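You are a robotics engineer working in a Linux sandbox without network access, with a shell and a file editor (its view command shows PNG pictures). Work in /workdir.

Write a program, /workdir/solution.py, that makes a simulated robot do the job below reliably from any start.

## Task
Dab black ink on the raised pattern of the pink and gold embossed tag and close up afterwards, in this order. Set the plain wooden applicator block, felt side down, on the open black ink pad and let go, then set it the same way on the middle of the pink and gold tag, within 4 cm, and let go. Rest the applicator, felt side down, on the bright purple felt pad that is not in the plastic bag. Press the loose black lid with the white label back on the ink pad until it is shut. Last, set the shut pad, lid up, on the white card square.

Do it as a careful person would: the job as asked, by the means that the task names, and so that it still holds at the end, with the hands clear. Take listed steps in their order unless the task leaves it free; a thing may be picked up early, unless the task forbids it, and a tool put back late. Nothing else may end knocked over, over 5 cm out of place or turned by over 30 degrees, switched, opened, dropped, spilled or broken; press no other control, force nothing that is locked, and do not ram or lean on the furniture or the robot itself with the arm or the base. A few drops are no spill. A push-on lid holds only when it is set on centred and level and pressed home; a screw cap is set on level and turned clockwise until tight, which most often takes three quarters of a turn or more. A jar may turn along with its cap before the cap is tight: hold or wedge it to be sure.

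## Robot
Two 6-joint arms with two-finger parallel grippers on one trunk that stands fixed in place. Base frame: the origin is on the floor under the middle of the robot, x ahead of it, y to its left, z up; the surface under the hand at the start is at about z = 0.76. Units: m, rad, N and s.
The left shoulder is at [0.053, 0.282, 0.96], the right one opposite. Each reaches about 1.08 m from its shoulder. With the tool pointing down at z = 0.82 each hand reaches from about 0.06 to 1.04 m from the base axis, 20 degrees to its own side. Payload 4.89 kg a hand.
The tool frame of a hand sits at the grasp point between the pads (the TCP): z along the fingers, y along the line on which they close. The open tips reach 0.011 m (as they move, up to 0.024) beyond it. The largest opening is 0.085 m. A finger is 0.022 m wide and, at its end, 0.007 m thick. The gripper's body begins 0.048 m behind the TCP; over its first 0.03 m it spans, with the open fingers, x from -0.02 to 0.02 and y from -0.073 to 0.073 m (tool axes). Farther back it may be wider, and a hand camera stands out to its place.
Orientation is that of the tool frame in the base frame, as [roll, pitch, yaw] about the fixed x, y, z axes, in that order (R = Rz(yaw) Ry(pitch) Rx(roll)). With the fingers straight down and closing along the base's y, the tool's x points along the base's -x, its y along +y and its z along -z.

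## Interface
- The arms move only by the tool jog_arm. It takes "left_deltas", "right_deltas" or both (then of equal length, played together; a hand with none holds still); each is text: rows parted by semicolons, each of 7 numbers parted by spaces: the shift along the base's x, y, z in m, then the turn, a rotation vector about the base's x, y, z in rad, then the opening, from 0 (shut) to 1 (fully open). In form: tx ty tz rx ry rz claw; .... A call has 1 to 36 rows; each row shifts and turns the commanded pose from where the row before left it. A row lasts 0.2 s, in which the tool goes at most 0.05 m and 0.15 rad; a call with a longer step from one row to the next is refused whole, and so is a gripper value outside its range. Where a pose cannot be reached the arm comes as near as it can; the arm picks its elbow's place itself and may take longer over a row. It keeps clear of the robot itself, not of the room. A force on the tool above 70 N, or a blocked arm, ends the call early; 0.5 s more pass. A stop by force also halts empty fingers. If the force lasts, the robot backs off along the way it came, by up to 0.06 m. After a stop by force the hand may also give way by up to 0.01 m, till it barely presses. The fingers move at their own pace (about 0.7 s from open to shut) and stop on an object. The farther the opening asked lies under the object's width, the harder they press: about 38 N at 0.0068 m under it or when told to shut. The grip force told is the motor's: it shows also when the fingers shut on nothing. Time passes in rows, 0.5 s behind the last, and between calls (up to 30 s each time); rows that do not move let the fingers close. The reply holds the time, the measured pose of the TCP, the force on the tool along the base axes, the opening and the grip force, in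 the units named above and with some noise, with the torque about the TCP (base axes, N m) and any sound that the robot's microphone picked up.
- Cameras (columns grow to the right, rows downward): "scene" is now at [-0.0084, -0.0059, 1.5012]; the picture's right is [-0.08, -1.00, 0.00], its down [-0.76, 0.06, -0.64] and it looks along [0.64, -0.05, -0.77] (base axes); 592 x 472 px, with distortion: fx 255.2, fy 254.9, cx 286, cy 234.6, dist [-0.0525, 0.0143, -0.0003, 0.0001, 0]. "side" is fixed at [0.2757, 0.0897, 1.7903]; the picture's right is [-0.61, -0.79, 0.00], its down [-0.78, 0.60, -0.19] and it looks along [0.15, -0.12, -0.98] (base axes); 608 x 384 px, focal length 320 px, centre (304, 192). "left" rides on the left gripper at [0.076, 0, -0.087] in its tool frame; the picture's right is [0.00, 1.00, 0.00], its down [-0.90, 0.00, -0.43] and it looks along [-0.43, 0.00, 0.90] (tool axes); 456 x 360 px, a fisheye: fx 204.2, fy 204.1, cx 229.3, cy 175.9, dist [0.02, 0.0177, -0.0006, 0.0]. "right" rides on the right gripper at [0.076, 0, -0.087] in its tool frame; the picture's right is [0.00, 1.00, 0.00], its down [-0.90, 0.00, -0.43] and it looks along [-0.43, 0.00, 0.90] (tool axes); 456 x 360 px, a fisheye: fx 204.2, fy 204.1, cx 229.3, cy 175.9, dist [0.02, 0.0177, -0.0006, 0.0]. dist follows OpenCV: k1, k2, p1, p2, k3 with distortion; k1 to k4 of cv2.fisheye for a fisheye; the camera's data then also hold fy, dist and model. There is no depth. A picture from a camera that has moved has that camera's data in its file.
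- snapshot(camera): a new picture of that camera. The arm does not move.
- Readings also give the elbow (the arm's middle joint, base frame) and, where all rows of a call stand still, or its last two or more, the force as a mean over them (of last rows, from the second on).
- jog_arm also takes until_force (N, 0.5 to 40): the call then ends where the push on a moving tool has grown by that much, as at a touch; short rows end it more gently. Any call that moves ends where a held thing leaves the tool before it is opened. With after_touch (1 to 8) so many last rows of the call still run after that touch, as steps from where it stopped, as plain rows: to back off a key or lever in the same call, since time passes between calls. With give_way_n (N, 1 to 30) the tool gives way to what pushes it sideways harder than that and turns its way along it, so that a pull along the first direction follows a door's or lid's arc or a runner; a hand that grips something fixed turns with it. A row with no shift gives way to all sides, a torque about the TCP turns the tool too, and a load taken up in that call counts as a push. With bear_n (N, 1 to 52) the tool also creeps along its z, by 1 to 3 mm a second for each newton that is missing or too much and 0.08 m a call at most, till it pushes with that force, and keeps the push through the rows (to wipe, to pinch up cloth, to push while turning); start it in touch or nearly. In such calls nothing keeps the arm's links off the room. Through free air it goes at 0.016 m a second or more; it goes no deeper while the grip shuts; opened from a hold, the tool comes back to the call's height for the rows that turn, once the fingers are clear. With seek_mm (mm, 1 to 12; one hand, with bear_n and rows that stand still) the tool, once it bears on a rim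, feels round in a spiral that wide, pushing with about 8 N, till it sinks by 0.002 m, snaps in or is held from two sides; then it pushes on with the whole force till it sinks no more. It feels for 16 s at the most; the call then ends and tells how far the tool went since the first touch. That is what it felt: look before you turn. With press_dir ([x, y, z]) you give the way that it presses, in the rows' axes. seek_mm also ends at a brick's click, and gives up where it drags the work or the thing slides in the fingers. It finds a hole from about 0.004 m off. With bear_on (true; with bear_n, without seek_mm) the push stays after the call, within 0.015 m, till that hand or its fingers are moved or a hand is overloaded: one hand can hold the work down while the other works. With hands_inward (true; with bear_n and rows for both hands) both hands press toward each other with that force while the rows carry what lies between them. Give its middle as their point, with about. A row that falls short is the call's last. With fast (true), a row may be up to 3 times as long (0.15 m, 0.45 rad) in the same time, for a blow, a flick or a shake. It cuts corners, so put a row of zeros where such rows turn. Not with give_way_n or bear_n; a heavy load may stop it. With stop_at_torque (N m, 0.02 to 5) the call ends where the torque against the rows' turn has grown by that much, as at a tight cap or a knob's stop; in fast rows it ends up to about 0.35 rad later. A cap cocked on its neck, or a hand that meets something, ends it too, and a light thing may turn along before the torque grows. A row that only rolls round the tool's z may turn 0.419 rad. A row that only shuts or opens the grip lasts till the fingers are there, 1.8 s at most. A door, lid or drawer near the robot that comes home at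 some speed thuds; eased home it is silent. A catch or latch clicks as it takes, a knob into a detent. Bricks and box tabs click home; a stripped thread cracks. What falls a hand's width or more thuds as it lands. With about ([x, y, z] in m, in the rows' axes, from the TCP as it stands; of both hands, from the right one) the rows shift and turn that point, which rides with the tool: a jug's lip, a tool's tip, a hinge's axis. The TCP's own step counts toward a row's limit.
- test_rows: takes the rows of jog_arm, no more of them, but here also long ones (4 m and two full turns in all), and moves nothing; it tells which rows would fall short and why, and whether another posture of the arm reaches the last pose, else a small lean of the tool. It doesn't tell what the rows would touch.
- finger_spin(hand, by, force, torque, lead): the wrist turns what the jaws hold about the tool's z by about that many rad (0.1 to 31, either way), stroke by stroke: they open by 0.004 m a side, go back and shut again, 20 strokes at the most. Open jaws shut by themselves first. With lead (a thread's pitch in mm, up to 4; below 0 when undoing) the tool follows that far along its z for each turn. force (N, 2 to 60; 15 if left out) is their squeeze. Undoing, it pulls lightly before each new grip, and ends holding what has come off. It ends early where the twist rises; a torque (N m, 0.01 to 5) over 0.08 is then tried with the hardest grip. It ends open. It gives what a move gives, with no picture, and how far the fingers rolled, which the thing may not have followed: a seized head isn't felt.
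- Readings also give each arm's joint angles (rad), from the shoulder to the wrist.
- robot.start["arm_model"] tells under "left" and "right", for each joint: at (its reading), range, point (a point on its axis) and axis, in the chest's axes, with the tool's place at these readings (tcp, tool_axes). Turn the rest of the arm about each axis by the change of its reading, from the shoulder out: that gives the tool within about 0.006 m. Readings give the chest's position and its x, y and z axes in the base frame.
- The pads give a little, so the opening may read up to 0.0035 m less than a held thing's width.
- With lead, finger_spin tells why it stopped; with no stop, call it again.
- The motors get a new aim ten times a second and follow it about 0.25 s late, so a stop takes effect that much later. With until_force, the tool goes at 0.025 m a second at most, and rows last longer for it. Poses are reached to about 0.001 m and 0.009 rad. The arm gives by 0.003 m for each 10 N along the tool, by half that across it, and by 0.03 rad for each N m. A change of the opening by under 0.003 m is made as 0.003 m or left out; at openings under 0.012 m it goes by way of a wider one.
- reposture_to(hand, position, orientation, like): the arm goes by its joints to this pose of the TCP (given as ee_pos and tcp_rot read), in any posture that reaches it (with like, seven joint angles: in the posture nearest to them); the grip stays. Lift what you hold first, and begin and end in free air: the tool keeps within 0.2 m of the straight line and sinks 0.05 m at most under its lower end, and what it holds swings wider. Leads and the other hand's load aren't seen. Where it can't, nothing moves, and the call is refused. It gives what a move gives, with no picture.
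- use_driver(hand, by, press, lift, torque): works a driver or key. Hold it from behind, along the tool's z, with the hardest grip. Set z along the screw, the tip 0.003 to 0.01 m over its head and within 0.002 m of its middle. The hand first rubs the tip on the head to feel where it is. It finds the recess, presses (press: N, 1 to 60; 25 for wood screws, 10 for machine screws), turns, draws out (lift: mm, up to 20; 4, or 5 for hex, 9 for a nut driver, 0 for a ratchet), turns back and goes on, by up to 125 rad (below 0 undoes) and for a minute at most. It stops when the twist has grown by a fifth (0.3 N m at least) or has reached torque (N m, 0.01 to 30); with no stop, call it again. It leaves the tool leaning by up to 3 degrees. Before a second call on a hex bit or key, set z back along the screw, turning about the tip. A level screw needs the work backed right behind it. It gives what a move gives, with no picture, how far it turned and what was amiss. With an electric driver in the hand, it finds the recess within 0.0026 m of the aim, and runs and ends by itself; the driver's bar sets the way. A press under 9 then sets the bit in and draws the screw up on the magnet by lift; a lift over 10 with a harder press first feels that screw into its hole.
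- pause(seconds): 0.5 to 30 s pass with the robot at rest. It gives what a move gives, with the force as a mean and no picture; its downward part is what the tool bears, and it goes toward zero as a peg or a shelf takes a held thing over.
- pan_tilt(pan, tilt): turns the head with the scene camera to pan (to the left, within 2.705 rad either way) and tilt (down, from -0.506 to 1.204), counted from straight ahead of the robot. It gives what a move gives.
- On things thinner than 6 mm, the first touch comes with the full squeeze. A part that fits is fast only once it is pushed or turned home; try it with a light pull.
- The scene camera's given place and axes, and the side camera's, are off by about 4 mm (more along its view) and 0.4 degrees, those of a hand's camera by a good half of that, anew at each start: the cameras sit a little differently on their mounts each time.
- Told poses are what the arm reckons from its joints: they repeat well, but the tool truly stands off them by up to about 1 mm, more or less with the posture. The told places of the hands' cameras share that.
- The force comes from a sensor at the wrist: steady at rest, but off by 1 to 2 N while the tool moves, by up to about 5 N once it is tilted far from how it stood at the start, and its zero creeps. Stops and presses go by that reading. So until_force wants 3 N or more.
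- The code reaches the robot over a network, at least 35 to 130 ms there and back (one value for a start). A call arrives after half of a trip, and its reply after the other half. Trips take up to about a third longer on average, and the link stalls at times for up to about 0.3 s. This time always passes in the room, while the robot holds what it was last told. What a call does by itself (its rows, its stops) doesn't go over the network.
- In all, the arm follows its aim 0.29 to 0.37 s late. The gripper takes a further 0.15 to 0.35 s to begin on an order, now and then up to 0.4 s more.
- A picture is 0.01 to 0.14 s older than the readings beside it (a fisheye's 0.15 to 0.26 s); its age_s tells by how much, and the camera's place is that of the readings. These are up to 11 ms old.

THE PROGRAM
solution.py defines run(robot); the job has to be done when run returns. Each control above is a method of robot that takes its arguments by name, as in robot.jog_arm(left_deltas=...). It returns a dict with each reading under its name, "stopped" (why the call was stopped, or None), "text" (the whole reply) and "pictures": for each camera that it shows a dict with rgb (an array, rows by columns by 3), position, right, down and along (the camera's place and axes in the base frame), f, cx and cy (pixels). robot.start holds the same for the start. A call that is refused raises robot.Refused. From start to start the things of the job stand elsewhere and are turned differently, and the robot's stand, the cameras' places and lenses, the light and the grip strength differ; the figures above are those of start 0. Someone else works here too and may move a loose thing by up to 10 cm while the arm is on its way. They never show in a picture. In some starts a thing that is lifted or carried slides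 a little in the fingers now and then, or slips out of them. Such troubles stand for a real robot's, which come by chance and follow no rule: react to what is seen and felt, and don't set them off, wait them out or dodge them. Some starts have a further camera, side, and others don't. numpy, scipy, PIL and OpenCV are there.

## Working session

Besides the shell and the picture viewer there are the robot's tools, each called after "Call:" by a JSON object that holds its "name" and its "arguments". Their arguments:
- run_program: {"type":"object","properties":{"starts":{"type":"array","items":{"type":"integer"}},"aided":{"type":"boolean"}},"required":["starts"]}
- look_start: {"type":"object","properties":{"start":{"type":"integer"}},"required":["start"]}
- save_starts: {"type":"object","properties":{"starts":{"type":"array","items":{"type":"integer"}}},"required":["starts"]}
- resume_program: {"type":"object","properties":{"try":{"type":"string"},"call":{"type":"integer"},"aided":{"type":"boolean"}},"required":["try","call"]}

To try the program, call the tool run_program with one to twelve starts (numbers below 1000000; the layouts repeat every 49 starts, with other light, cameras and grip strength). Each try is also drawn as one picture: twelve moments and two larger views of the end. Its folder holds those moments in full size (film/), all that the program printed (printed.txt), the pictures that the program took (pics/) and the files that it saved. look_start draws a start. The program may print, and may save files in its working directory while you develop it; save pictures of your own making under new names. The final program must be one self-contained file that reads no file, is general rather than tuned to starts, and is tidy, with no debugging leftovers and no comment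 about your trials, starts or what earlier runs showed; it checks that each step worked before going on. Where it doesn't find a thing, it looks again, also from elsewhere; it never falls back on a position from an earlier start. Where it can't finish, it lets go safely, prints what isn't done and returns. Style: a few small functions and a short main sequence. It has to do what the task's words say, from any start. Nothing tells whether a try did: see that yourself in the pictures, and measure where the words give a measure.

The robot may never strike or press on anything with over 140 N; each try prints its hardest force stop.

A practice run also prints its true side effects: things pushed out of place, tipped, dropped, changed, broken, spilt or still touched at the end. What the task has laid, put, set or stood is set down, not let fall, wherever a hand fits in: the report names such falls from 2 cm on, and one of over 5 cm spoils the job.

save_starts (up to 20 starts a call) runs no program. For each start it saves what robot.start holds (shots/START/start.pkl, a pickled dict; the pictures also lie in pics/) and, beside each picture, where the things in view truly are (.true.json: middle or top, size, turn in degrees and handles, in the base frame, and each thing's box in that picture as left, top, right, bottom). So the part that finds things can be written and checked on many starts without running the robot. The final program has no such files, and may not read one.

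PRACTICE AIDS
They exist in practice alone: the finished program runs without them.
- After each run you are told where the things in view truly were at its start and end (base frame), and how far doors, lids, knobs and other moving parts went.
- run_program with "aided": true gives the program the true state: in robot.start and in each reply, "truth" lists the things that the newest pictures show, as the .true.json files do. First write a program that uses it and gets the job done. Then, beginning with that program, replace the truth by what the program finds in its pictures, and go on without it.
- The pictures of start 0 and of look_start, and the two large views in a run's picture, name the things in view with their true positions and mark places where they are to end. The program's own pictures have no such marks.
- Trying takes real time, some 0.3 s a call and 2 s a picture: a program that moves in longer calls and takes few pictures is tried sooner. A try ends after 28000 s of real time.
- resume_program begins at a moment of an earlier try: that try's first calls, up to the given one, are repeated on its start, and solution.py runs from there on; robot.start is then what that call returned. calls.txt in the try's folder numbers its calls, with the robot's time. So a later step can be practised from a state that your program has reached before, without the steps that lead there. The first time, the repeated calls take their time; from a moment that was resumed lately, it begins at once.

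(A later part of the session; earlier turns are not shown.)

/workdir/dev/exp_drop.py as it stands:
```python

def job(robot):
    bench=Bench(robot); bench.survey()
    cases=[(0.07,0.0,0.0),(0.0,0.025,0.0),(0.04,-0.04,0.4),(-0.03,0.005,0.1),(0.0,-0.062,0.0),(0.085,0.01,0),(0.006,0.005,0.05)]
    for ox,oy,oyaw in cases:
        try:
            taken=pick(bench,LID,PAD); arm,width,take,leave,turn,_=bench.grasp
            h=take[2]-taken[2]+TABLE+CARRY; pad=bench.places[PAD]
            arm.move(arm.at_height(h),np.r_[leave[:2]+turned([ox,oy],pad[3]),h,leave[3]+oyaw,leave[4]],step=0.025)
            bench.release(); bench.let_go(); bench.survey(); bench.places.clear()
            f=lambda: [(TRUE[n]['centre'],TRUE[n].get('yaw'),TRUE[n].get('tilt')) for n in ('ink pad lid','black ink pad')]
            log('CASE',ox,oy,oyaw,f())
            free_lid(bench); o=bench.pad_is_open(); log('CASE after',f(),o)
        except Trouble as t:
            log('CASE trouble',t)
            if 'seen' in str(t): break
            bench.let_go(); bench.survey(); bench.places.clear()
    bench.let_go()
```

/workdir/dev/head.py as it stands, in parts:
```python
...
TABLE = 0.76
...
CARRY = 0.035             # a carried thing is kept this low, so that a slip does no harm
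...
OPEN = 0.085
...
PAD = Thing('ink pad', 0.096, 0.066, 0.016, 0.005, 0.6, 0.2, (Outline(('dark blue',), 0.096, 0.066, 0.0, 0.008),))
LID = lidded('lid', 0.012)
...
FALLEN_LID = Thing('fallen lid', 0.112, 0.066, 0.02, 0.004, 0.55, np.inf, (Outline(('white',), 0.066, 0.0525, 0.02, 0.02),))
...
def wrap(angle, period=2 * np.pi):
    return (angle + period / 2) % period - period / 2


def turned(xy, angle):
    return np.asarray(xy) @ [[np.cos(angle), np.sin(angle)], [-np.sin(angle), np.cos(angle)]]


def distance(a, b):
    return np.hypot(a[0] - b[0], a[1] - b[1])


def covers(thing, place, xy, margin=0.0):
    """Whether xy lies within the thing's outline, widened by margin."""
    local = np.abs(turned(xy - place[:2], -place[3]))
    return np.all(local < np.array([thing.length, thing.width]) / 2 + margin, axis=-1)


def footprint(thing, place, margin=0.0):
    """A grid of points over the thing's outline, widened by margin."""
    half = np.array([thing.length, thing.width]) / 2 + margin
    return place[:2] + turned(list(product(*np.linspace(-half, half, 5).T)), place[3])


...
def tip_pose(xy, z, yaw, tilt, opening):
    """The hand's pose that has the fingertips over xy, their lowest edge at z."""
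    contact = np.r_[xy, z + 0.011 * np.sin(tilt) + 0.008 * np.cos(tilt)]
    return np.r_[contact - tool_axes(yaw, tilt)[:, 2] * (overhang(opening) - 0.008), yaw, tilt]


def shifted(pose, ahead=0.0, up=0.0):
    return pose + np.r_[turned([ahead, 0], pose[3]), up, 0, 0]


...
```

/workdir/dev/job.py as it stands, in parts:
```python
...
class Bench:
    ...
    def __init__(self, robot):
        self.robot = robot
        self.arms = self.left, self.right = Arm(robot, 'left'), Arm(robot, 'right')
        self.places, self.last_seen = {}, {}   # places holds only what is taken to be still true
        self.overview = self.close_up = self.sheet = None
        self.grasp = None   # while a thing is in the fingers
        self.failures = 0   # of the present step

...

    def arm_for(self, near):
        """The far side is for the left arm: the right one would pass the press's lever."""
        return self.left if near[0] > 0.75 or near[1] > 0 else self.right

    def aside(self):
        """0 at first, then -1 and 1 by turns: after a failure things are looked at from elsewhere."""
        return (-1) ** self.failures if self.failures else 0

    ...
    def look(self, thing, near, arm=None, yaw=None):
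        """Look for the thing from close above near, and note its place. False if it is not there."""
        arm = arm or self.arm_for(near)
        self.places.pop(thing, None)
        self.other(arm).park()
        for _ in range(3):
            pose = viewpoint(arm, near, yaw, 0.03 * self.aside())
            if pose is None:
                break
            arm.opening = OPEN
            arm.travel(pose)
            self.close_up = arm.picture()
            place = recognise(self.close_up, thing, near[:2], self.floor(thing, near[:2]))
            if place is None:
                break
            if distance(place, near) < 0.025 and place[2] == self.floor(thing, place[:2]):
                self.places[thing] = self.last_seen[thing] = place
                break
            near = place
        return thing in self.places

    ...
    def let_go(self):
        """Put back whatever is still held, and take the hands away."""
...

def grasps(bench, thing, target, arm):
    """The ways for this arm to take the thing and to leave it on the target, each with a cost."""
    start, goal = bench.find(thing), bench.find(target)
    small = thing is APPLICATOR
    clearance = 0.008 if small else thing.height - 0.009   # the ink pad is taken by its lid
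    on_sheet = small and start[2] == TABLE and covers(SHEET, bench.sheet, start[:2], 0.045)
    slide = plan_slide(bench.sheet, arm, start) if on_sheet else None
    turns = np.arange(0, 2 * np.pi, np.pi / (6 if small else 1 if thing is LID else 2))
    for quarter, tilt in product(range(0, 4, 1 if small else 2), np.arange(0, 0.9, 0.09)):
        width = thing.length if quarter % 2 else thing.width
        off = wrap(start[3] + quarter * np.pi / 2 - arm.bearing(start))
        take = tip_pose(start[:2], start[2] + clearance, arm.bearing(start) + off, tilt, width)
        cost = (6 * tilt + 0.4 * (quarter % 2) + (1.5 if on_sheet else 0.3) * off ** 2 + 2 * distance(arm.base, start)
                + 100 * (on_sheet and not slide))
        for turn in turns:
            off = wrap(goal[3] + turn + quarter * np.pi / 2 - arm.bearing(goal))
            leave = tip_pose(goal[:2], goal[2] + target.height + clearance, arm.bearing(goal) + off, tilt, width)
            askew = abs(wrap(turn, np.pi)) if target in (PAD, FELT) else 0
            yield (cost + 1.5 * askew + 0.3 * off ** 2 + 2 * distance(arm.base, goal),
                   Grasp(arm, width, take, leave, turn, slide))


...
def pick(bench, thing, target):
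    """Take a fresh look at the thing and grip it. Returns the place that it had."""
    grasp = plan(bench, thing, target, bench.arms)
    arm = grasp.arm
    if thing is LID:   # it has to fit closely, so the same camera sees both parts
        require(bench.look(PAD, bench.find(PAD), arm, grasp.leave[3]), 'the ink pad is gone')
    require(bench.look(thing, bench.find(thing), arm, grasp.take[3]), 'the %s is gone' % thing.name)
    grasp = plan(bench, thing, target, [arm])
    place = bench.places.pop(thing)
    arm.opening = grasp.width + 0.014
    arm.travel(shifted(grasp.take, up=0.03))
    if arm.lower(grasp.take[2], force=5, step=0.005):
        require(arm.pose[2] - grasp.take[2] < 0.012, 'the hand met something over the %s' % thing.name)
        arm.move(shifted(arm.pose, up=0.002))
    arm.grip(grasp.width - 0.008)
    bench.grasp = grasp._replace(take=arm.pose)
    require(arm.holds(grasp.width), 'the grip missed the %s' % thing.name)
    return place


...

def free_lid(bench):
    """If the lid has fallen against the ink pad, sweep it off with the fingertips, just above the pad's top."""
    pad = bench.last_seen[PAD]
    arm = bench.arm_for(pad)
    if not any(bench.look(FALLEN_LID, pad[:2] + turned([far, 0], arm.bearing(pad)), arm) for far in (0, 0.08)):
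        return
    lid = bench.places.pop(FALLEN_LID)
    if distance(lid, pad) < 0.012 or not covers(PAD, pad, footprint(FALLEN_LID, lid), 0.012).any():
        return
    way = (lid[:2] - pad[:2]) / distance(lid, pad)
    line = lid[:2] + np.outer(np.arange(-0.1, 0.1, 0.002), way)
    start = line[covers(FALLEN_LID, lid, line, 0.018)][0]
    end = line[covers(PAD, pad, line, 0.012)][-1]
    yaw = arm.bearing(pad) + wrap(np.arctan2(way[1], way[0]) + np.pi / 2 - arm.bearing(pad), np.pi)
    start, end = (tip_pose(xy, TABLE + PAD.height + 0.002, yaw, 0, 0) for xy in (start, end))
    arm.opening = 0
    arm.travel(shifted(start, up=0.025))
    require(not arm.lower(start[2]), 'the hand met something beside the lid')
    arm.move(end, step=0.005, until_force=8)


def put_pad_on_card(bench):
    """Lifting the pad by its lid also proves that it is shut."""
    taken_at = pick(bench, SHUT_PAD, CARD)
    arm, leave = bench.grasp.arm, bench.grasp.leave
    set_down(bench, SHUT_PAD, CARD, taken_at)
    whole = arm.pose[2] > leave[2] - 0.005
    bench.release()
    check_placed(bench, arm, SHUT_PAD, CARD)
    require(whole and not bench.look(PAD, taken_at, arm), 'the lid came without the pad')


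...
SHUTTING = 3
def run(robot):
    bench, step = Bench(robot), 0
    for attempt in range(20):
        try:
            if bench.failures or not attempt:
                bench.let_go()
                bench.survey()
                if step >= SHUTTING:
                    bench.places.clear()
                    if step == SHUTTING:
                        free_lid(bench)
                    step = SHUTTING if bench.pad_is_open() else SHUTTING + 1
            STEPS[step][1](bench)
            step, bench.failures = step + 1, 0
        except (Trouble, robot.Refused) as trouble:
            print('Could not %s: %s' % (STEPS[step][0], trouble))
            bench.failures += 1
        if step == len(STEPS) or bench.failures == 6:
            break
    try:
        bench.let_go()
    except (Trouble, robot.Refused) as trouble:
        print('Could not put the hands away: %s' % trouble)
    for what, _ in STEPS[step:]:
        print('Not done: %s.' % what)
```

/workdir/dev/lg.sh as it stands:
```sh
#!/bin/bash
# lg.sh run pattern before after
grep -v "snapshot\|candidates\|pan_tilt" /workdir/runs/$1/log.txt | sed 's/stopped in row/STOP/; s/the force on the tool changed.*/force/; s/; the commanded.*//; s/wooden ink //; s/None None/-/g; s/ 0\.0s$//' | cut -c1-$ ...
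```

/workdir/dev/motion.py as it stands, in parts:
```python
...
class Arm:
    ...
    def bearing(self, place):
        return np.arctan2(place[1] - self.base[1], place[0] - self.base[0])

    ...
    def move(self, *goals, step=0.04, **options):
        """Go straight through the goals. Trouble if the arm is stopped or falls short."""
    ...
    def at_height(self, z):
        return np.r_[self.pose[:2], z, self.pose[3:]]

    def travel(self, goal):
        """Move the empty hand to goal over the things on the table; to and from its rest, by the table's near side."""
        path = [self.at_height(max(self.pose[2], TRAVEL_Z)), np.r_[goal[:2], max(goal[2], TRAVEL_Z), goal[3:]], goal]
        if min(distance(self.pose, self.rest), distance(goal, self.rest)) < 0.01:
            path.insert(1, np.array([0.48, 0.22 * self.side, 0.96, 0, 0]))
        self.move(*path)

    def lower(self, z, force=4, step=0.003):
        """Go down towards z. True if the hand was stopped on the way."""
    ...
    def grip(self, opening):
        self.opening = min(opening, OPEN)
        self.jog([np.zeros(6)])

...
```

Call:
{"name": "run_program", "arguments": {"starts": [148], "aided": true}}

```text
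start 148: the program ran to its end; ended at 224 s after 101 calls; force stops 0; side effects: none; picture: runs/030_start148/film.png
truly, at the start (base frame, m): wooden ink applicator middle [0.937, 0.068, 0.773], turned 156.0 degrees; black ink pad middle [0.572, -0.227, 0.768], turned -23.0 degrees; inked embossed tag middle [0.352, 0.228, 0.761], turned -79.0 degrees; purple felt pad middle [0.866, 0.124, 0.761], its own corners [[0.841, 0.131, 0.761], [0.866, 0.103, 0.761], [0.886, 0.113, 0.761], [0.868, 0.147, 0.761]], 100% lying open; white mount board square middle [0.318, -0.231, 0.761], turned -133.0 degrees; press lever middle [0.818, -0.385, 0.997], turned to -0.0 degrees (shut 0.0, open 80.0); upper die middle [0.762, -0.385, 0.848], slid to -0.0 (shut 0.0, open 0.038); embossing press middle [0.77, -0.385, 0.837], turned -90.0 degrees; smooth foil tag middle [0.78, -0.211, 0.761], turned -94.0 degrees; stained craft sheet middle [0.698, 0.125, 0.76], its own corners [[0.552, 0.226, 0.76], [0.566, 0.006, 0.76], [0.844, 0.024, 0.76], [0.83, 0.244, 0.76]], 100% lying open; fluted lid middle [0.621, 0.339, 0.78], turned -120.0 degrees; embossed silver tag middle [0.755, -0.099, 0.761], turned -82.0 degrees; speckled grey felt pad middle [0.776, 0.245, 0.762], its own corners [[0.753, 0.261, 0.761], [0.754, 0.232, 0.762], [0.798, 0.23, 0.762], [0.798, 0.258, 0.761]], 100% lying open; black felt pad middle [0.794, 0.208, 0.762], its own corners [[0.775, 0.223, 0.762], [0.775, 0.195, 0.762], [0.811, 0.192, 0.762], [0.817, 0.222, 0.762]], 100% lying open; green felt pad middle [0.744, 0.335, 0.77], its own corners [[0.723, 0.345, 0.766], [0.739, 0.313, 0.771], [0.764, 0.323, 0.774], [0.751, 0.357, 0.77]], 100% lying open; tan felt pad middle [0.74,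 0.337, 0.767], its own corners [[0.722, 0.353, 0.763], [0.734, 0.316, 0.768], [0.757, 0.323, 0.771], [0.749, 0.359, 0.766]], 100% lying open
truly, at the end (base frame, m): wooden ink applicator middle [0.937, 0.068, 0.773], turned 156.0 degrees; black ink pad middle [0.553, -0.219, 0.768], turned -22.0 degrees; inked embossed tag middle [0.352, 0.228, 0.761], turned -79.0 degrees; purple felt pad middle [0.866, 0.124, 0.761], its own corners [[0.841, 0.131, 0.761], [0.866, 0.103, 0.761], [0.886, 0.113, 0.761], [0.868, 0.147, 0.761]], 100% lying open; white mount board square middle [0.318, -0.231, 0.761], turned -133.0 degrees; fluted lid middle [0.621, 0.339, 0.78], turned -120.0 degrees; embossing powder jar middle [0.621, 0.339, 0.771], turned -120.0 degrees; ink pad lid middle [0.465, -0.184, 0.77], turned 158.0 degrees; foil tape roll middle [0.706, 0.397, 0.768], turned -90.0 degrees
truly, parts that move: press lever turns from 0 (shut) to 80 (open) degrees: -0 at the start, -0 to -0 on the way, -0 at the end; upper die slides from 0 (shut) to 38 (open) mm: -0 at the start, -0 to -0 on the way, -0 at the end; heat tool switch slides from 0 (shut) to 10 (open) mm: 0 at the start, 0 to 0 on the way, 0 at the end
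```

```bash
cd /workdir/runs; grep "CASE" 030_start148/log.txt | cut -c1-200
```

```text
CASE 0.07 0.0 0.0 [([0.506, -0.2, 0.775], 158.0, 10), ([0.572, -0.227, 0.768], -23.0, 0)]
CASE after [([0.465, -0.184, 0.77], 158.0, 5), ([0.553, -0.219, 0.768], -22.0, 0)] True
CASE trouble the ink pad is gone
CASE trouble the ink pad is not to be seen
```

```bash
cd /workdir/dev; python3 - <<'E'
j=open('job.py').read()
a=j.index("def free_lid"); b=j.index("def put_pad_on_card")
j=j[:a]+'''def free_lid(bench):
    """If the lid has fallen on or against the ink pad, take it back to where it lay."""
    pad, grasp = bench.last_seen[PAD], bench.last_grasp[LID]
    arm = grasp.arm
    spots = [pad[:2] + turned([far, 0], arm.bearing(pad)) for far in (0, 0.08)]
    if not any(bench.look(FALLEN_LID, near, arm) for near in spots):
        return
    lid = bench.places.pop(FALLEN_LID)
    if not covers(PAD, pad, footprint(FALLEN_LID, lid), 0.015).any():
        return
    leans = not covers(PAD, pad, lid[:2], -0.004)
    yaw = grasp.leave[3] + wrap(lid[3] - grasp.leave[3], np.pi)
    over_pad = tip_pose(lid[:2], TABLE + PAD.height + 0.002, yaw, grasp.take[4], OPEN if leans else LID.width)
    arm.travel(shifted(over_pad, up=0.025))
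    arm.lower(over_pad[2])
    if leans:   # the nearer finger rakes it off until there is room beside the pad
        across = turned([0, np.sign(turned(lid[:2] - pad[:2], -yaw)[1])], yaw)
        far = next(far for far in np.arange(0, 0.15, 0.002) if not covers(PAD, pad, lid[:2] + (far - 0.046) * across, 0.007))
        arm.move(arm.pose + np.r_[far * across, 0, 0, 0], step=0.004)
        arm.lower(grasp.take[2])
    arm.grip(grasp.width - 0.008)
    bench.grasp = grasp
    arm.move(arm.at_height(grasp.take[2] + CARRY))
    bench.let_go()


'''+j[b:]
j=j.replace("""        self.places, self.last_seen = {}, {}   # places holds only what is taken to be still true
""","""        self.places = {}    # of the things that are taken to be still where they were seen
        self.last_seen, self.last_grasp = {}, {}
""")
j=j.replace("    bench.grasp = grasp._replace(take=arm.pose)\n","    bench.grasp = bench.last_grasp[thing] = grasp._replace(take=arm.pose)\n")
j=j.replace("                    if step == SHUTTING:\n","                    if step == SHUTTING and LID in bench.last_grasp:\n")
j=j.replace("""    def arm_for(self, near):
        \"\"\"The far side is for the left arm: the right one would pass the press's lever.\"\"\"
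        return self.left if near[0] > 0.75 or near[1] > 0 else self.right

""","")
j=j.replace("""        arm = arm or self.arm_for(near)
""","""        if arm is None:   # the far side is for the left arm: the right one would pass the press's lever
            arm = self.left if near[0] > 0.75 or near[1] > 0 else self.right
""")
open('job.py','w').write(j)
e=open('exp_drop.py').read().replace("cases=[","cases=[(0.0,0.05,0.1),")
open('exp_drop.py','w').write(e)
E
cat head.py see.py motion.py job.py wrap.py exp_drop.py > ../solution.py; python3 -m py_compile ../solution.py
```

```text
(no output)
```

Call:
{"name": "run_program", "arguments": {"starts": [148], "aided": true}}

```text
start 148: the program ran to its end; ended at 294 s after 134 calls; force stops 0; side effects: none; picture: runs/031_start148/film.png
truly, at the start (base frame, m): wooden ink applicator middle [0.937, 0.068, 0.773], turned 156.0 degrees; black ink pad middle [0.572, -0.227, 0.768], turned -23.0 degrees; inked embossed tag middle [0.352, 0.228, 0.761], turned -79.0 degrees; purple felt pad middle [0.866, 0.124, 0.761], its own corners [[0.841, 0.131, 0.761], [0.866, 0.103, 0.761], [0.886, 0.113, 0.761], [0.868, 0.147, 0.761]], 100% lying open; white mount board square middle [0.318, -0.231, 0.761], turned -133.0 degrees; press lever middle [0.818, -0.385, 0.997], turned to -0.0 degrees (shut 0.0, open 80.0); upper die middle [0.762, -0.385, 0.848], slid to -0.0 (shut 0.0, open 0.038); embossing press middle [0.77, -0.385, 0.837], turned -90.0 degrees; smooth foil tag middle [0.78, -0.211, 0.761], turned -94.0 degrees; stained craft sheet middle [0.698, 0.125, 0.76], its own corners [[0.552, 0.226, 0.76], [0.566, 0.006, 0.76], [0.844, 0.024, 0.76], [0.83, 0.244, 0.76]], 100% lying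 open; fluted lid middle [0.621, 0.339, 0.78], turned -120.0 degrees; embossed silver tag middle [0.755, -0.099, 0.761], turned -82.0 degrees; speckled grey felt pad middle [0.776, 0.245, 0.762], its own corners [[0.753, 0.261, 0.761], [0.754, 0.232, 0.762], [0.798, 0.23, 0.762], [0.798, 0.258, 0.761]], 100% lying open; black felt pad middle [0.794, 0.208, 0.762], its own corners [[0.775, 0.223, 0.762], [0.775, 0.195, 0.762], [0.811, 0.192, 0.762], [0.817, 0.222, 0.762]], 100% lying open; green felt pad middle [0.744, 0.335, 0.77], its own corners [[0.723, 0.345, 0.766], [0.739, 0.313, 0.771], [0.764, 0.323, 0.774], [0.751, 0.357, 0.77]], 100% lying open; tan felt pad middle [0.74, 0.337, 0.767], its own corners [[0.722, 0.353, 0.763], [0.734, 0.316, 0.768], [0.757, 0.323, 0.771], [0.749, 0.359, 0.766]], 100% lying open
truly, at the end (base frame, m): wooden ink applicator middle [0.937, 0.068, 0.773], turned 156.0 degrees; black ink pad middle [0.565, -0.247, 0.768], turned -19.0 degrees; inked embossed tag middle [0.352, 0.228, 0.761], turned -79.0 degrees; purple felt pad middle [0.866, 0.124, 0.761], its own corners [[0.841, 0.131, 0.761], [0.866, 0.103, 0.761], [0.886, 0.113, 0.761], [0.868, 0.147, 0.761]], 100% lying open; white mount board square middle [0.318, -0.231, 0.761], turned -133.0 degrees; ink pad lid middle [0.54, -0.309, 0.766], turned 161.0 degrees; fluted lid middle [0.621, 0.339, 0.78], turned -120.0 degrees; embossing powder jar middle [0.621, 0.339, 0.771], turned -120.0 degrees; foil tape roll middle [0.706, 0.397, 0.768], turned -90.0 degrees
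truly, parts that move: press lever turns from 0 (shut) to 80 (open) degrees: -0 at the start, -0 to -0 on the way, -0 at the end; upper die slides from 0 (shut) to 38 (open) mm: -0 at the start, -0 to -0 on the way, -0 at the end; heat tool switch slides from 0 (shut) to 10 (open) mm: 0 at the start, 0 to 0 on the way, 0 at the end
```

```bash
cd /workdir/runs; grep "CASE" 031_start148/log.txt | cut -c1-200
```

```text
CASE 0.0 0.05 0.1 [([0.556, -0.26, 0.775], 161.0, 15), ([0.572, -0.227, 0.768], -22.0, 0)]
CASE after [([0.54, -0.309, 0.766], 161.0, 0), ([0.565, -0.248, 0.768], -19.0, 0)] True
CASE trouble the grip missed the lid
CASE trouble the grip missed the lid
CASE trouble the ink pad is not to be seen
```

```bash
cd /workdir/dev; W=170 M=1 ./lg.sh 031_start148 "CASE 0" 0 36
```

```text
CASE 0.0 0.05 0.1 [([0.556, -0.26, 0.775], 161.0, 15), ([0.572, -0.227, 0.768], -22.0, 0)]
22 r 15  t 49.8 [0.5873, -0.2195, 0.8796] [20.6 -0. ] [-0.4, 0.5, 0.0] 0.0851
   recognise fallen lid [0.5452, -0.2608, 0.76, 2.804] true [0.556, -0.26, 0.76, 2.81] err 10.8 mm -0.3 deg 0.6s
24 r 4  t 51.9 [0.5644, -0.254, 0.8796] [18.3  0.1] [0.5, 0.1, -0.3] 0.0851
   recognise fallen lid [0.5459, -0.2595, 0.76, 2.8039] true [0.556, -0.26, 0.76, 2.81] err 10.1 mm -0.3 deg 0.5s
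26 r 8  t 54.8 [0.5462, -0.2593, 0.8143] [-19.2  -0. ] [0.1, 0.1, 0.4] 0.0851
27 r 9 4 t 57.3 [0.5461, -0.2595, 0.7893] [-19.2   0.1] [-0.2, 0.1, 0.5] 0.0851
28 r 13  t 60.6 [0.5309, -0.3044, 0.79] [-19.2   0.1] [0.9, 0.9, 1.2] 0.0851
   MOVED black ink pad [0.572, -0.227, 0.768] -22.0 -> [0.568, -0.237, 0.768] -19.0 0 None
   MOVED ink pad lid [0.556, -0.26, 0.775] 161.0 -> [0.544, -0.297, 0.77] 161.0 7 None
29 r 3 4 t 61.7 [0.5306, -0.3041, 0.7898] [-19.2   0.2] [0.4, -0.4, 1.5] 0.0851 STOP 3 (right hand): force
   MOVED ink pad lid [0.544, -0.297, 0.77] 161.0 -> [0.544, -0.297, 0.773] 161.0 3 None
30 r 1  t 63.1 [0.5299, -0.3047, 0.791] [-19.2  -0.1] [-1.2, 0.5, 6.1] 0.0589
   MOVED black ink pad [0.568, -0.237, 0.768] -19.0 -> [0.565, -0.248, 0.768] -19.0 0 None
   MOVED ink pad lid [0.544, -0.297, 0.773] 161.0 -> [0.54, -0.309, 0.766] 161.0 0 None
31 r 1  t 64.0 [0.5296, -0.304, 0.815] [-19.2  -0.1] [-0.2, 0.0, -0.6] 0.0584
32 r 1  t 65.3 [0.5295, -0.305, 0.8154] [-19.2  -0.1] [0.0, 0.0, -0.6] 0.0803
33 r 2  t 66.4 [0.5298, -0.3048, 0.855] [-19.2  -0.1] [-0.5, -0.1, -0.9] 0.0803
34 r 15  t 70.2 [0.3598, -0.5195, 0.9995] [ 0. -0.] [-0.1, 0.5, -0.7] 0.0803
35 r 15  t 74.8 [0.5873, -0.2199, 0.8797] [20.5  0.1] [-0.3, 0.0, -0.1] 0.0851
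   recognise ink pad [0.5594, -0.2575, 0.76, 2.7955] true [0.565, -0.248, 0.76, -0.332] err 11.0 mm -0.8 deg 0.3s
37 r 3  t 76.4 [0.5789, -0.2512, 0.8794] [18.3  0.2] [0.2, 0.3, -0.3] 0.0851
   recognise ink pad [0.5596, -0.2557, 0.76, 2.7993] true [0.565, -0.248, 0.76, -0.332] err 9.4 mm -0.6 deg 0.2s
CASE after [([0.54, -0.309, 0.766], 161.0, 0), ([0.565, -0.248, 0.768], -19.0, 0)] True
39 r 15  t 82.0 [0.3601, -0.5193, 0.9991] [0.2 0.1] [0.0, 0.1, -0.3] 0.0851
40 l 26  t 88.0 [0.9439, -0.1116, 0.8801] [-30.8  41.3] [-1.0, 1.6, -1.0] 0.0851
   recognise lid None true [0.54, -0.309, 0.76, 2.81]  2.1s
42 l 26  t 96.1 [0.3596, 0.5195, 1.0001] [-0.   0.2] [-0.1, -0.6, -0.1] 0.0851
43 r 15  t 99.7 [0.5746, -0.2417, 0.8797] [19.1 -0.1] [0.1, 0.0, 0.0] 0.0851
   recognise lid [0.5372, -0.3114, 0.76, 2.8088] true [0.54, -0.309, 0.76, 2.81] err 3.7 mm -0.1 deg 1.9s
45 r 4  t 103.2 [0.5569, -0.3066, 0.8796] [13.1 -0. ] [-0.2, 0.2, 0.4] 0.0851
   recognise lid [0.5375, -0.3101, 0.76, 2.8087] true [0.54, -0.309, 0.76, 2.81] err 2.7 mm -0.1 deg 1.9s
   PLAN lid ink pad right 0.066 [ 0.538 -0.31   0.78  -0.333  0.   ] [ 0.56  -0.256  0.796 -0.342  0.   ] 0.0 None 7.7s
47 r 7  t 107.3 [0.5789, -0.2622, 0.8793] [-19.7  -0.3] [-0.6, -0.2, 0.3] 0.0851
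   recognise ink pad [0.5585, -0.2559, 0.76, 2.7947] true [0.565, -0.248, 0.76, -0.332] err 10.2 mm -0.9 deg 0.2s
49 r 4  t 109.0 [0.5559, -0.3163, 0.8797] [-19.2  -0.1] [0.1, 0.2, 0.0] 0.0851
   recognise lid [0.5371, -0.3095, 0.76, 2.8089] true [0.54, -0.309, 0.76, 2.81] err 3.0 mm -0.1 deg 1.7s
```

```bash
cd /workdir/runs; ls -d 02[1-5]_start*/ 01*_start*/ 2>/dev/null | wc -l; for f in $(grep -l "held thing left\|slipped" 0[012]*_start*/log.txt 2>/dev/null); do echo -n "${f%/log.txt} "; grep -A3 -m2 "^[0-9]* [lr] .*held thing left" $f | grep -v "^PRINT\|^--" | grep "held thing\|MOVED \(wooden\|ink pad lid\|black ink\)" | sed 's/stopped in row/row/; s/ (.* hand).*//; s/MOVED//; s/wooden ink //; s/ None//g; s/\[[-0-9., ]*\] \[[-0-9., ]*\] \[[-0-9., ]*\]//' | tr '\n' ' ' | tr -s ' ' | cut -c1-210; echo; done | grep .
```

```text
51
021_start71 105 r 3 t 230.3 0.0515 row 3 black ink pad [0.53, -0.186, 0.77] -157.0 -> [0.525, -0.187, 0.77] -156.0 0 
021_start75 62 l 15 t 131.0 0.0 row 12 ink pad lid [0.47, 0.0, 0.766] -90.0 -> [0.568, -0.108, 0.766] -86.0 0 
021_start80 86 r 13 t 191.5 0.008 row 11 black ink pad [0.641, 0.013, 0.768] 15.0 -> [0.599, -0.104, 0.768] 30.0 0 ink pad lid [0.641, 0.013, 0.775] -165.0 -> [0.599, -0.104, 0.775] -149.0 0 
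021_start90 54 l 24 t 130.8 0.0 row 8 applicator [0.407, 0.153, 0.774] 133.0 -> [0.492, 0.142, 0.774] 130.0 2 66 l 20 t 154.2 0.0 row 13 applicator [0.492, 0.142, 0.774] 130.0 -> [0.697, 0.103, 0.773] 132.0 0 
023_start100 57 l 26 t 158.2 [0.4199, 0.1637, 0.8263] [-1.102e+02 1.000e-01] [0.4, 0.3, -0.5] 0.0271 row 7 applicator [0.311, 0.178, 0.774] 56.0 -> [0.376, 0.172, 0.774] 59.0 1 
023_start71 89 r 9 t 220.9 0.0572 row 5 black ink pad [0.696, -0.19, 0.768] -165.0 -> [0.688, -0.184, 0.768] -151.0 0 ink pad lid [0.696, -0.19, 0.775] -164.0 -> [0.688, -0.184, 0.775] -151.0 0 
025_start153 72 r 11 t 177.3 0.0573 row 11 ink pad lid [0.421, 0.0, 0.766] -90.0 -> [0.55, -0.066, 0.775] -132.0 16 132 r 1 t 318.6 0.0557 row 1 black ink pad [0.568, -0.094, 0.768] -141.0 -> [0.561, -0.085, 0.768] -141.0 0
```

```bash
cd /workdir/dev; python3 - <<'E'
j=open('job.py').read()
a=j.index("def free_lid"); b=j.index("def put_pad_on_card")
j=j[:a]+'''def free_lid(bench):
    """If the lid has fallen on or against the ink pad, push it clear with the fingertips."""
    for _ in range(3):
        pad = bench.last_seen[PAD]
        arm = bench.arm_for(pad)
        if not any(bench.look(FALLEN_LID, pad[:2] + turned([far, 0], arm.bearing(pad)), arm) for far in (0, 0.08)):
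            return
        lid = bench.places.pop(FALLEN_LID)
        if distance(lid, pad) < 0.012 or not covers(PAD, pad, footprint(FALLEN_LID, lid), 0.015).any():
            return
        start, end = min((plan_push(arm, lid, pad, lid[3] + quarter * np.pi / 2) for quarter in range(4)),
                         key=lambda push: 10 * push[0][2] + distance(*push))
        arm.opening = 0
        arm.travel(shifted(start, up=0.03))
        if not arm.lower(start[2]):
            arm.move(end, step=0.005, until_force=8)
        bench.look(PAD, pad, arm)


'''+j[b:]
j=j.replace('''def grasps(bench''','''def plan_push(arm, lid, pad, heading):
    """The hand's poses before and after it pushes the lid off the ink pad: at table level, unless it crosses the pad."""
    steps = turned(np.c_[np.arange(0, 0.3, 0.002), np.zeros(150)], heading)
    shift = next(step for step in steps if not covers(PAD, pad, footprint(FALLEN_LID, lid) + step, 0.025).any())
    start, end = (lid[:2] - steps[covers(FALLEN_LID, lid, lid[:2] - steps, margin)][-1] for margin in (0.018, 0.005))
    crosses = covers(PAD, pad, np.linspace(start, end + shift), 0.01).any()
    z = TABLE + 0.002 + PAD.height * crosses
    yaw = arm.bearing(lid) + wrap(heading + np.pi / 2 - arm.bearing(lid), np.pi)
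    return tip_pose(start, z, yaw, 0, 0), tip_pose(end + shift, z, yaw, 0, 0)


def grasps(bench''')
j=j.replace("        self.last_seen, self.last_grasp = {}, {}\n","        self.last_seen = {}\n")
j=j.replace("bench.grasp = bench.last_grasp[thing] = ","bench.grasp = ")
j=j.replace("if step == SHUTTING and LID in bench.last_grasp:","if step == SHUTTING:")
j=j.replace("""        if arm is None:   # the far side is for the left arm: the right one would pass the press's lever
            arm = self.left if near[0] > 0.75 or near[1] > 0 else self.right
""","""        arm = arm or self.arm_for(near)
""")
j=j.replace("""    def aside(self):""","""    def arm_for(self, near):
        \"\"\"The far side is for the left arm: the right one would pass the press's lever.\"\"\"
        return self.left if near[0] > 0.75 or near[1] > 0 else self.right

    def aside(self):""")
open('job.py','w').write(j)
e=open('exp_drop.py').read().replace("(0.0,0.05,0.1),(0.0,0.05,0.1),","(0.0,0.05,0.1),")
open('exp_drop.py','w').write(e)
E
grep cases= exp_drop.py; cat head.py see.py motion.py job.py wrap.py exp_drop.py > ../solution.py; python3 -m py_compile ../solution.py
```

```text
    cases=[(0.0,0.05,0.1),(0.07,0.0,0.0),(0.0,0.025,0.0),(0.04,-0.04,0.4),(-0.03,0.005,0.1),(0.0,-0.062,0.0),(0.085,0.01,0),(0.006,0.005,0.05)]
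```

Call:
{"name": "run_program", "arguments": {"starts": [148], "aided": true}}

```text
start 148: the program ran to its end; ended at 482 s after 207 calls; force stops 0; side effects: none; picture: runs/032_start148/film.png
truly, at the start (base frame, m): wooden ink applicator middle [0.937, 0.068, 0.773], turned 156.0 degrees; black ink pad middle [0.572, -0.227, 0.768], turned -23.0 degrees; inked embossed tag middle [0.352, 0.228, 0.761], turned -79.0 degrees; purple felt pad middle [0.866, 0.124, 0.761], its own corners [[0.841, 0.131, 0.761], [0.866, 0.103, 0.761], [0.886, 0.113, 0.761], [0.868, 0.147, 0.761]], 100% lying open; white mount board square middle [0.318, -0.231, 0.761], turned -133.0 degrees; press lever middle [0.818, -0.385, 0.997], turned to -0.0 degrees (shut 0.0, open 80.0); upper die middle [0.762, -0.385, 0.848], slid to -0.0 (shut 0.0, open 0.038); embossing press middle [0.77, -0.385, 0.837], turned -90.0 degrees; smooth foil tag middle [0.78, -0.211, 0.761], turned -94.0 degrees; stained craft sheet middle [0.698, 0.125, 0.76], its own corners [[0.552, 0.226, 0.76], [0.566, 0.006, 0.76], [0.844, 0.024, 0.76], [0.83, 0.244, 0.76]], 100% lying open; fluted lid middle [0.621, 0.339, 0.78], turned -120.0 degrees; embossed silver tag middle [0.755, -0.099, 0.761], turned -82.0 degrees; speckled grey felt pad middle [0.776, 0.245, 0.762], its own corners [[0.753, 0.261, 0.761], [0.754, 0.232, 0.762], [0.798, 0.23, 0.762], [0.798, 0.258, 0.761]], 100% lying open; black felt pad middle [0.794, 0.208, 0.762], its own corners [[0.775, 0.223, 0.762], [0.775, 0.195, 0.762], [0.811, 0.192, 0.762], [0.817, 0.222, 0.762]], 100% lying open; green felt pad middle [0.744, 0.335, 0.77], its own corners [[0.723, 0.345, 0.766], [0.739, 0.313, 0.771],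 [0.764, 0.323, 0.774], [0.751, 0.357, 0.77]], 100% lying open; tan felt pad middle [0.74, 0.337, 0.767], its own corners [[0.722, 0.353, 0.763], [0.734, 0.316, 0.768], [0.757, 0.323, 0.771], [0.749, 0.359, 0.766]], 100% lying open
truly, at the end (base frame, m): wooden ink applicator middle [0.937, 0.068, 0.773], turned 156.0 degrees; black ink pad middle [0.524, -0.255, 0.768], turned 0.0 degrees; inked embossed tag middle [0.352, 0.228, 0.761], turned -79.0 degrees; purple felt pad middle [0.866, 0.124, 0.761], its own corners [[0.841, 0.131, 0.761], [0.866, 0.103, 0.761], [0.886, 0.113, 0.761], [0.868, 0.147, 0.761]], 100% lying open; white mount board square middle [0.318, -0.231, 0.761], turned -133.0 degrees; ink pad lid middle [0.473, -0.278, 0.775], turned -145.0 degrees; fluted lid middle [0.621, 0.339, 0.78], turned -120.0 degrees; embossing powder jar middle [0.621, 0.339, 0.771], turned -120.0 degrees; foil tape roll middle [0.706, 0.397, 0.768], turned -90.0 degrees; upper die middle [0.762, -0.385, 0.848], slid to -0.0 (shut 0.0, open 0.038)
truly, parts that move: press lever turns from 0 (shut) to 80 (open) degrees: -0 at the start, -0 to -0 on the way, -0 at the end; upper die slides from 0 (shut) to 38 (open) mm: -0 at the start, -0 to -0 on the way, -0 at the end; heat tool switch slides from 0 (shut) to 10 (open) mm: 0 at the start, 0 to 0 on the way, 0 at the end
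```

```bash
cd /workdir/runs; grep "CASE" 032_start148/log.txt | cut -c1-200
```

```text
CASE 0.0 0.05 0.1 [([0.55, -0.278, 0.775], 164.0, 15), ([0.572, -0.227, 0.768], -23.0, 0)]
CASE after [([0.45, -0.143, 0.775], 108.0, 9), ([0.531, -0.193, 0.768], -49.0, 0)] False
CASE 0.07 0.0 0.0 [([0.49, -0.14, 0.775], 125.0, 10), ([0.531, -0.193, 0.768], -49.0, 0)]
CASE after [([0.473, -0.278, 0.775], -145.0, 10), ([0.524, -0.255, 0.768], 0.0, 0)] False
CASE trouble the ink pad is not to be seen
```

```bash
cd /workdir/dev; cat build.sh; wc -l head.py see.py motion.py job.py wrap.py exp_drop.py; cat head.py
```

```text
#!/bin/bash
# usage: build.sh truth|dev|final
cd /workdir
case $1 in
 truth) cat dev/head.py dev/see_truth.py dev/motion.py dev/job.py dev/wrap.py > solution.py;;
 dev) cat dev/head.py dev/see.py dev/motion.py dev/job.py dev/wrap.py > solution.py;;
 final) cat dev/head.py dev/see.py dev/motion.py dev/job.py > solution.py;;
esac
python3 -m py_compile solution.py
  102 head.py
  175 see.py
  104 motion.py
  321 job.py
   79 wrap.py
   18 exp_drop.py
  799 total
"""Ink the embossed tag with the applicator, put the applicator by, shut the ink pad and set it on the card."""
from collections import namedtuple
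from functools import lru_cache
from itertools import product

import cv2
import numpy as np
from scipy.ndimage import map_coordinates
from scipy.optimize import minimize
from scipy.spatial.transform import Rotation

TABLE = 0.76
WORK_AREA = (0.25, -0.45), (1.1, 0.52)
TRAVEL_Z = TABLE + 0.12   # an empty hand passes over the things on the table at this height
CARRY = 0.035             # a carried thing is kept this low, so that a slip does no harm
OVERSHOOT = 0.025         # so far past a target the hand camera sees it behind the carried thing
OPEN = 0.085

# A thing's place is [x, y, z of its foot, yaw of its long side]. A hand's pose is [x, y, z, yaw, tilt].
# A thing is known by its outlines: boxes that stand out by one of their tints, compared at gap inside and outside.
Thing = namedtuple('Thing', 'name length width height gap least_likeness most_mottling outlines')
Outline = namedtuple('Outline', 'tints length width bottom top offset', defaults=(0.0, 0.0, 0.0))


def lidded(name, height):
    label = Outline(('white',), 0.066, 0.0525, height, height, offset=0.0082)
    frame = Outline(('blue', 'dark'), 0.096, 0.066, height - 0.012, height)
    return Thing(name, 0.096, 0.066, height, 0.004, 0.62, np.inf, (label, frame))


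APPLICATOR = Thing('applicator', 0.056, 0.036, 0.0235, 0.005, 0.55, 0.1, (Outline(('yellow',), 0.056, 0.036, 0.016, 0.0235),))
PAD = Thing('ink pad', 0.096, 0.066, 0.016, 0.005, 0.6, 0.2, (Outline(('dark blue',), 0.096, 0.066, 0.0, 0.008),))
LID = lidded('lid', 0.012)
SHUT_PAD = lidded('shut ink pad', 0.021)
FALLEN_LID = Thing('fallen lid', 0.112, 0.066, 0.02, 0.004, 0.55, np.inf, (Outline(('white',), 0.066, 0.0525, 0.02, 0.02),))
TAG = Thing('tag', 0.158, 0.079, 0.001, 0.011, 0.35, np.inf, (Outline(('bright',), 0.158, 0.079), Outline(('speckled',), 0.158, 0.079)))
FELT = Thing('purple felt', 0.04, 0.029, 0.002, 0.004, 0.75, np.inf, (Outline(('purple',), 0.04, 0.029, 0.0, 0.001),))
CARD = Thing('card', 0.1, 0.1, 0.002, 0.008, 0.7, 0.1, (Outline(('bright',), 0.1, 0.1, 0.0, 0.002),))
SHEET = Thing('craft sheet', 0.28, 0.22, 0.0, 0.02, 0.6, np.inf, (Outline(('bright',), 0.28, 0.22),))


class Trouble(Exception):
    """Something did not go as planned; the step can be tried again."""


def require(condition, complaint):
    if not condition:
        raise Trouble(complaint)


# ---------------------------------------------------------------- geometry

def wrap(angle, period=2 * np.pi):
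    return (angle + period / 2) % period - period / 2


def turned(xy, angle):
    return np.asarray(xy) @ [[np.cos(angle), np.sin(angle)], [-np.sin(angle), np.cos(angle)]]


def distance(a, b):
    return np.hypot(a[0] - b[0], a[1] - b[1])


def covers(thing, place, xy, margin=0.0):
    """Whether xy lies within the thing's outline, widened by margin."""
    local = np.abs(turned(xy - place[:2], -place[3]))
    return np.all(local < np.array([thing.length, thing.width]) / 2 + margin, axis=-1)


def footprint(thing, place, margin=0.0):
    """A grid of points over the thing's outline, widened by margin."""
    half = np.array([thing.length, thing.width]) / 2 + margin
    return place[:2] + turned(list(product(*np.linspace(-half, half, 5).T)), place[3])


def tool_axes(yaw, tilt):
    """Fingers down and closing level, leaning by tilt so that they point out along yaw."""
    return Rotation.from_euler('yz', [-tilt, yaw]).as_matrix() @ np.diag([-1.0, 1.0, -1.0])


def overhang(opening):
    """How far the fingertips reach beyond the TCP."""
    return 0.011 + 0.055 * (np.sqrt(1 - ((opening / 2 - 0.005) / 0.057) ** 2) - 0.753)


def tip_pose(xy, z, yaw, tilt, opening):
    """The hand's pose that has the fingertips over xy, their lowest edge at z."""
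    contact = np.r_[xy, z + 0.011 * np.sin(tilt) + 0.008 * np.cos(tilt)]
    return np.r_[contact - tool_axes(yaw, tilt)[:, 2] * (overhang(opening) - 0.008), yaw, tilt]


def shifted(pose, ahead=0.0, up=0.0):
    return pose + np.r_[turned([ahead, 0], pose[3]), up, 0, 0]


def taken_along(what, before, after):
    """Where a place or pose ends up when it rides with something that goes from before to after."""
    turn = after[3] - before[3]
    return np.r_[after[:2] + turned(what[:2] - before[:2], turn), what[2] + after[2] - before[2], what[3] + turn, what[4:]]
```

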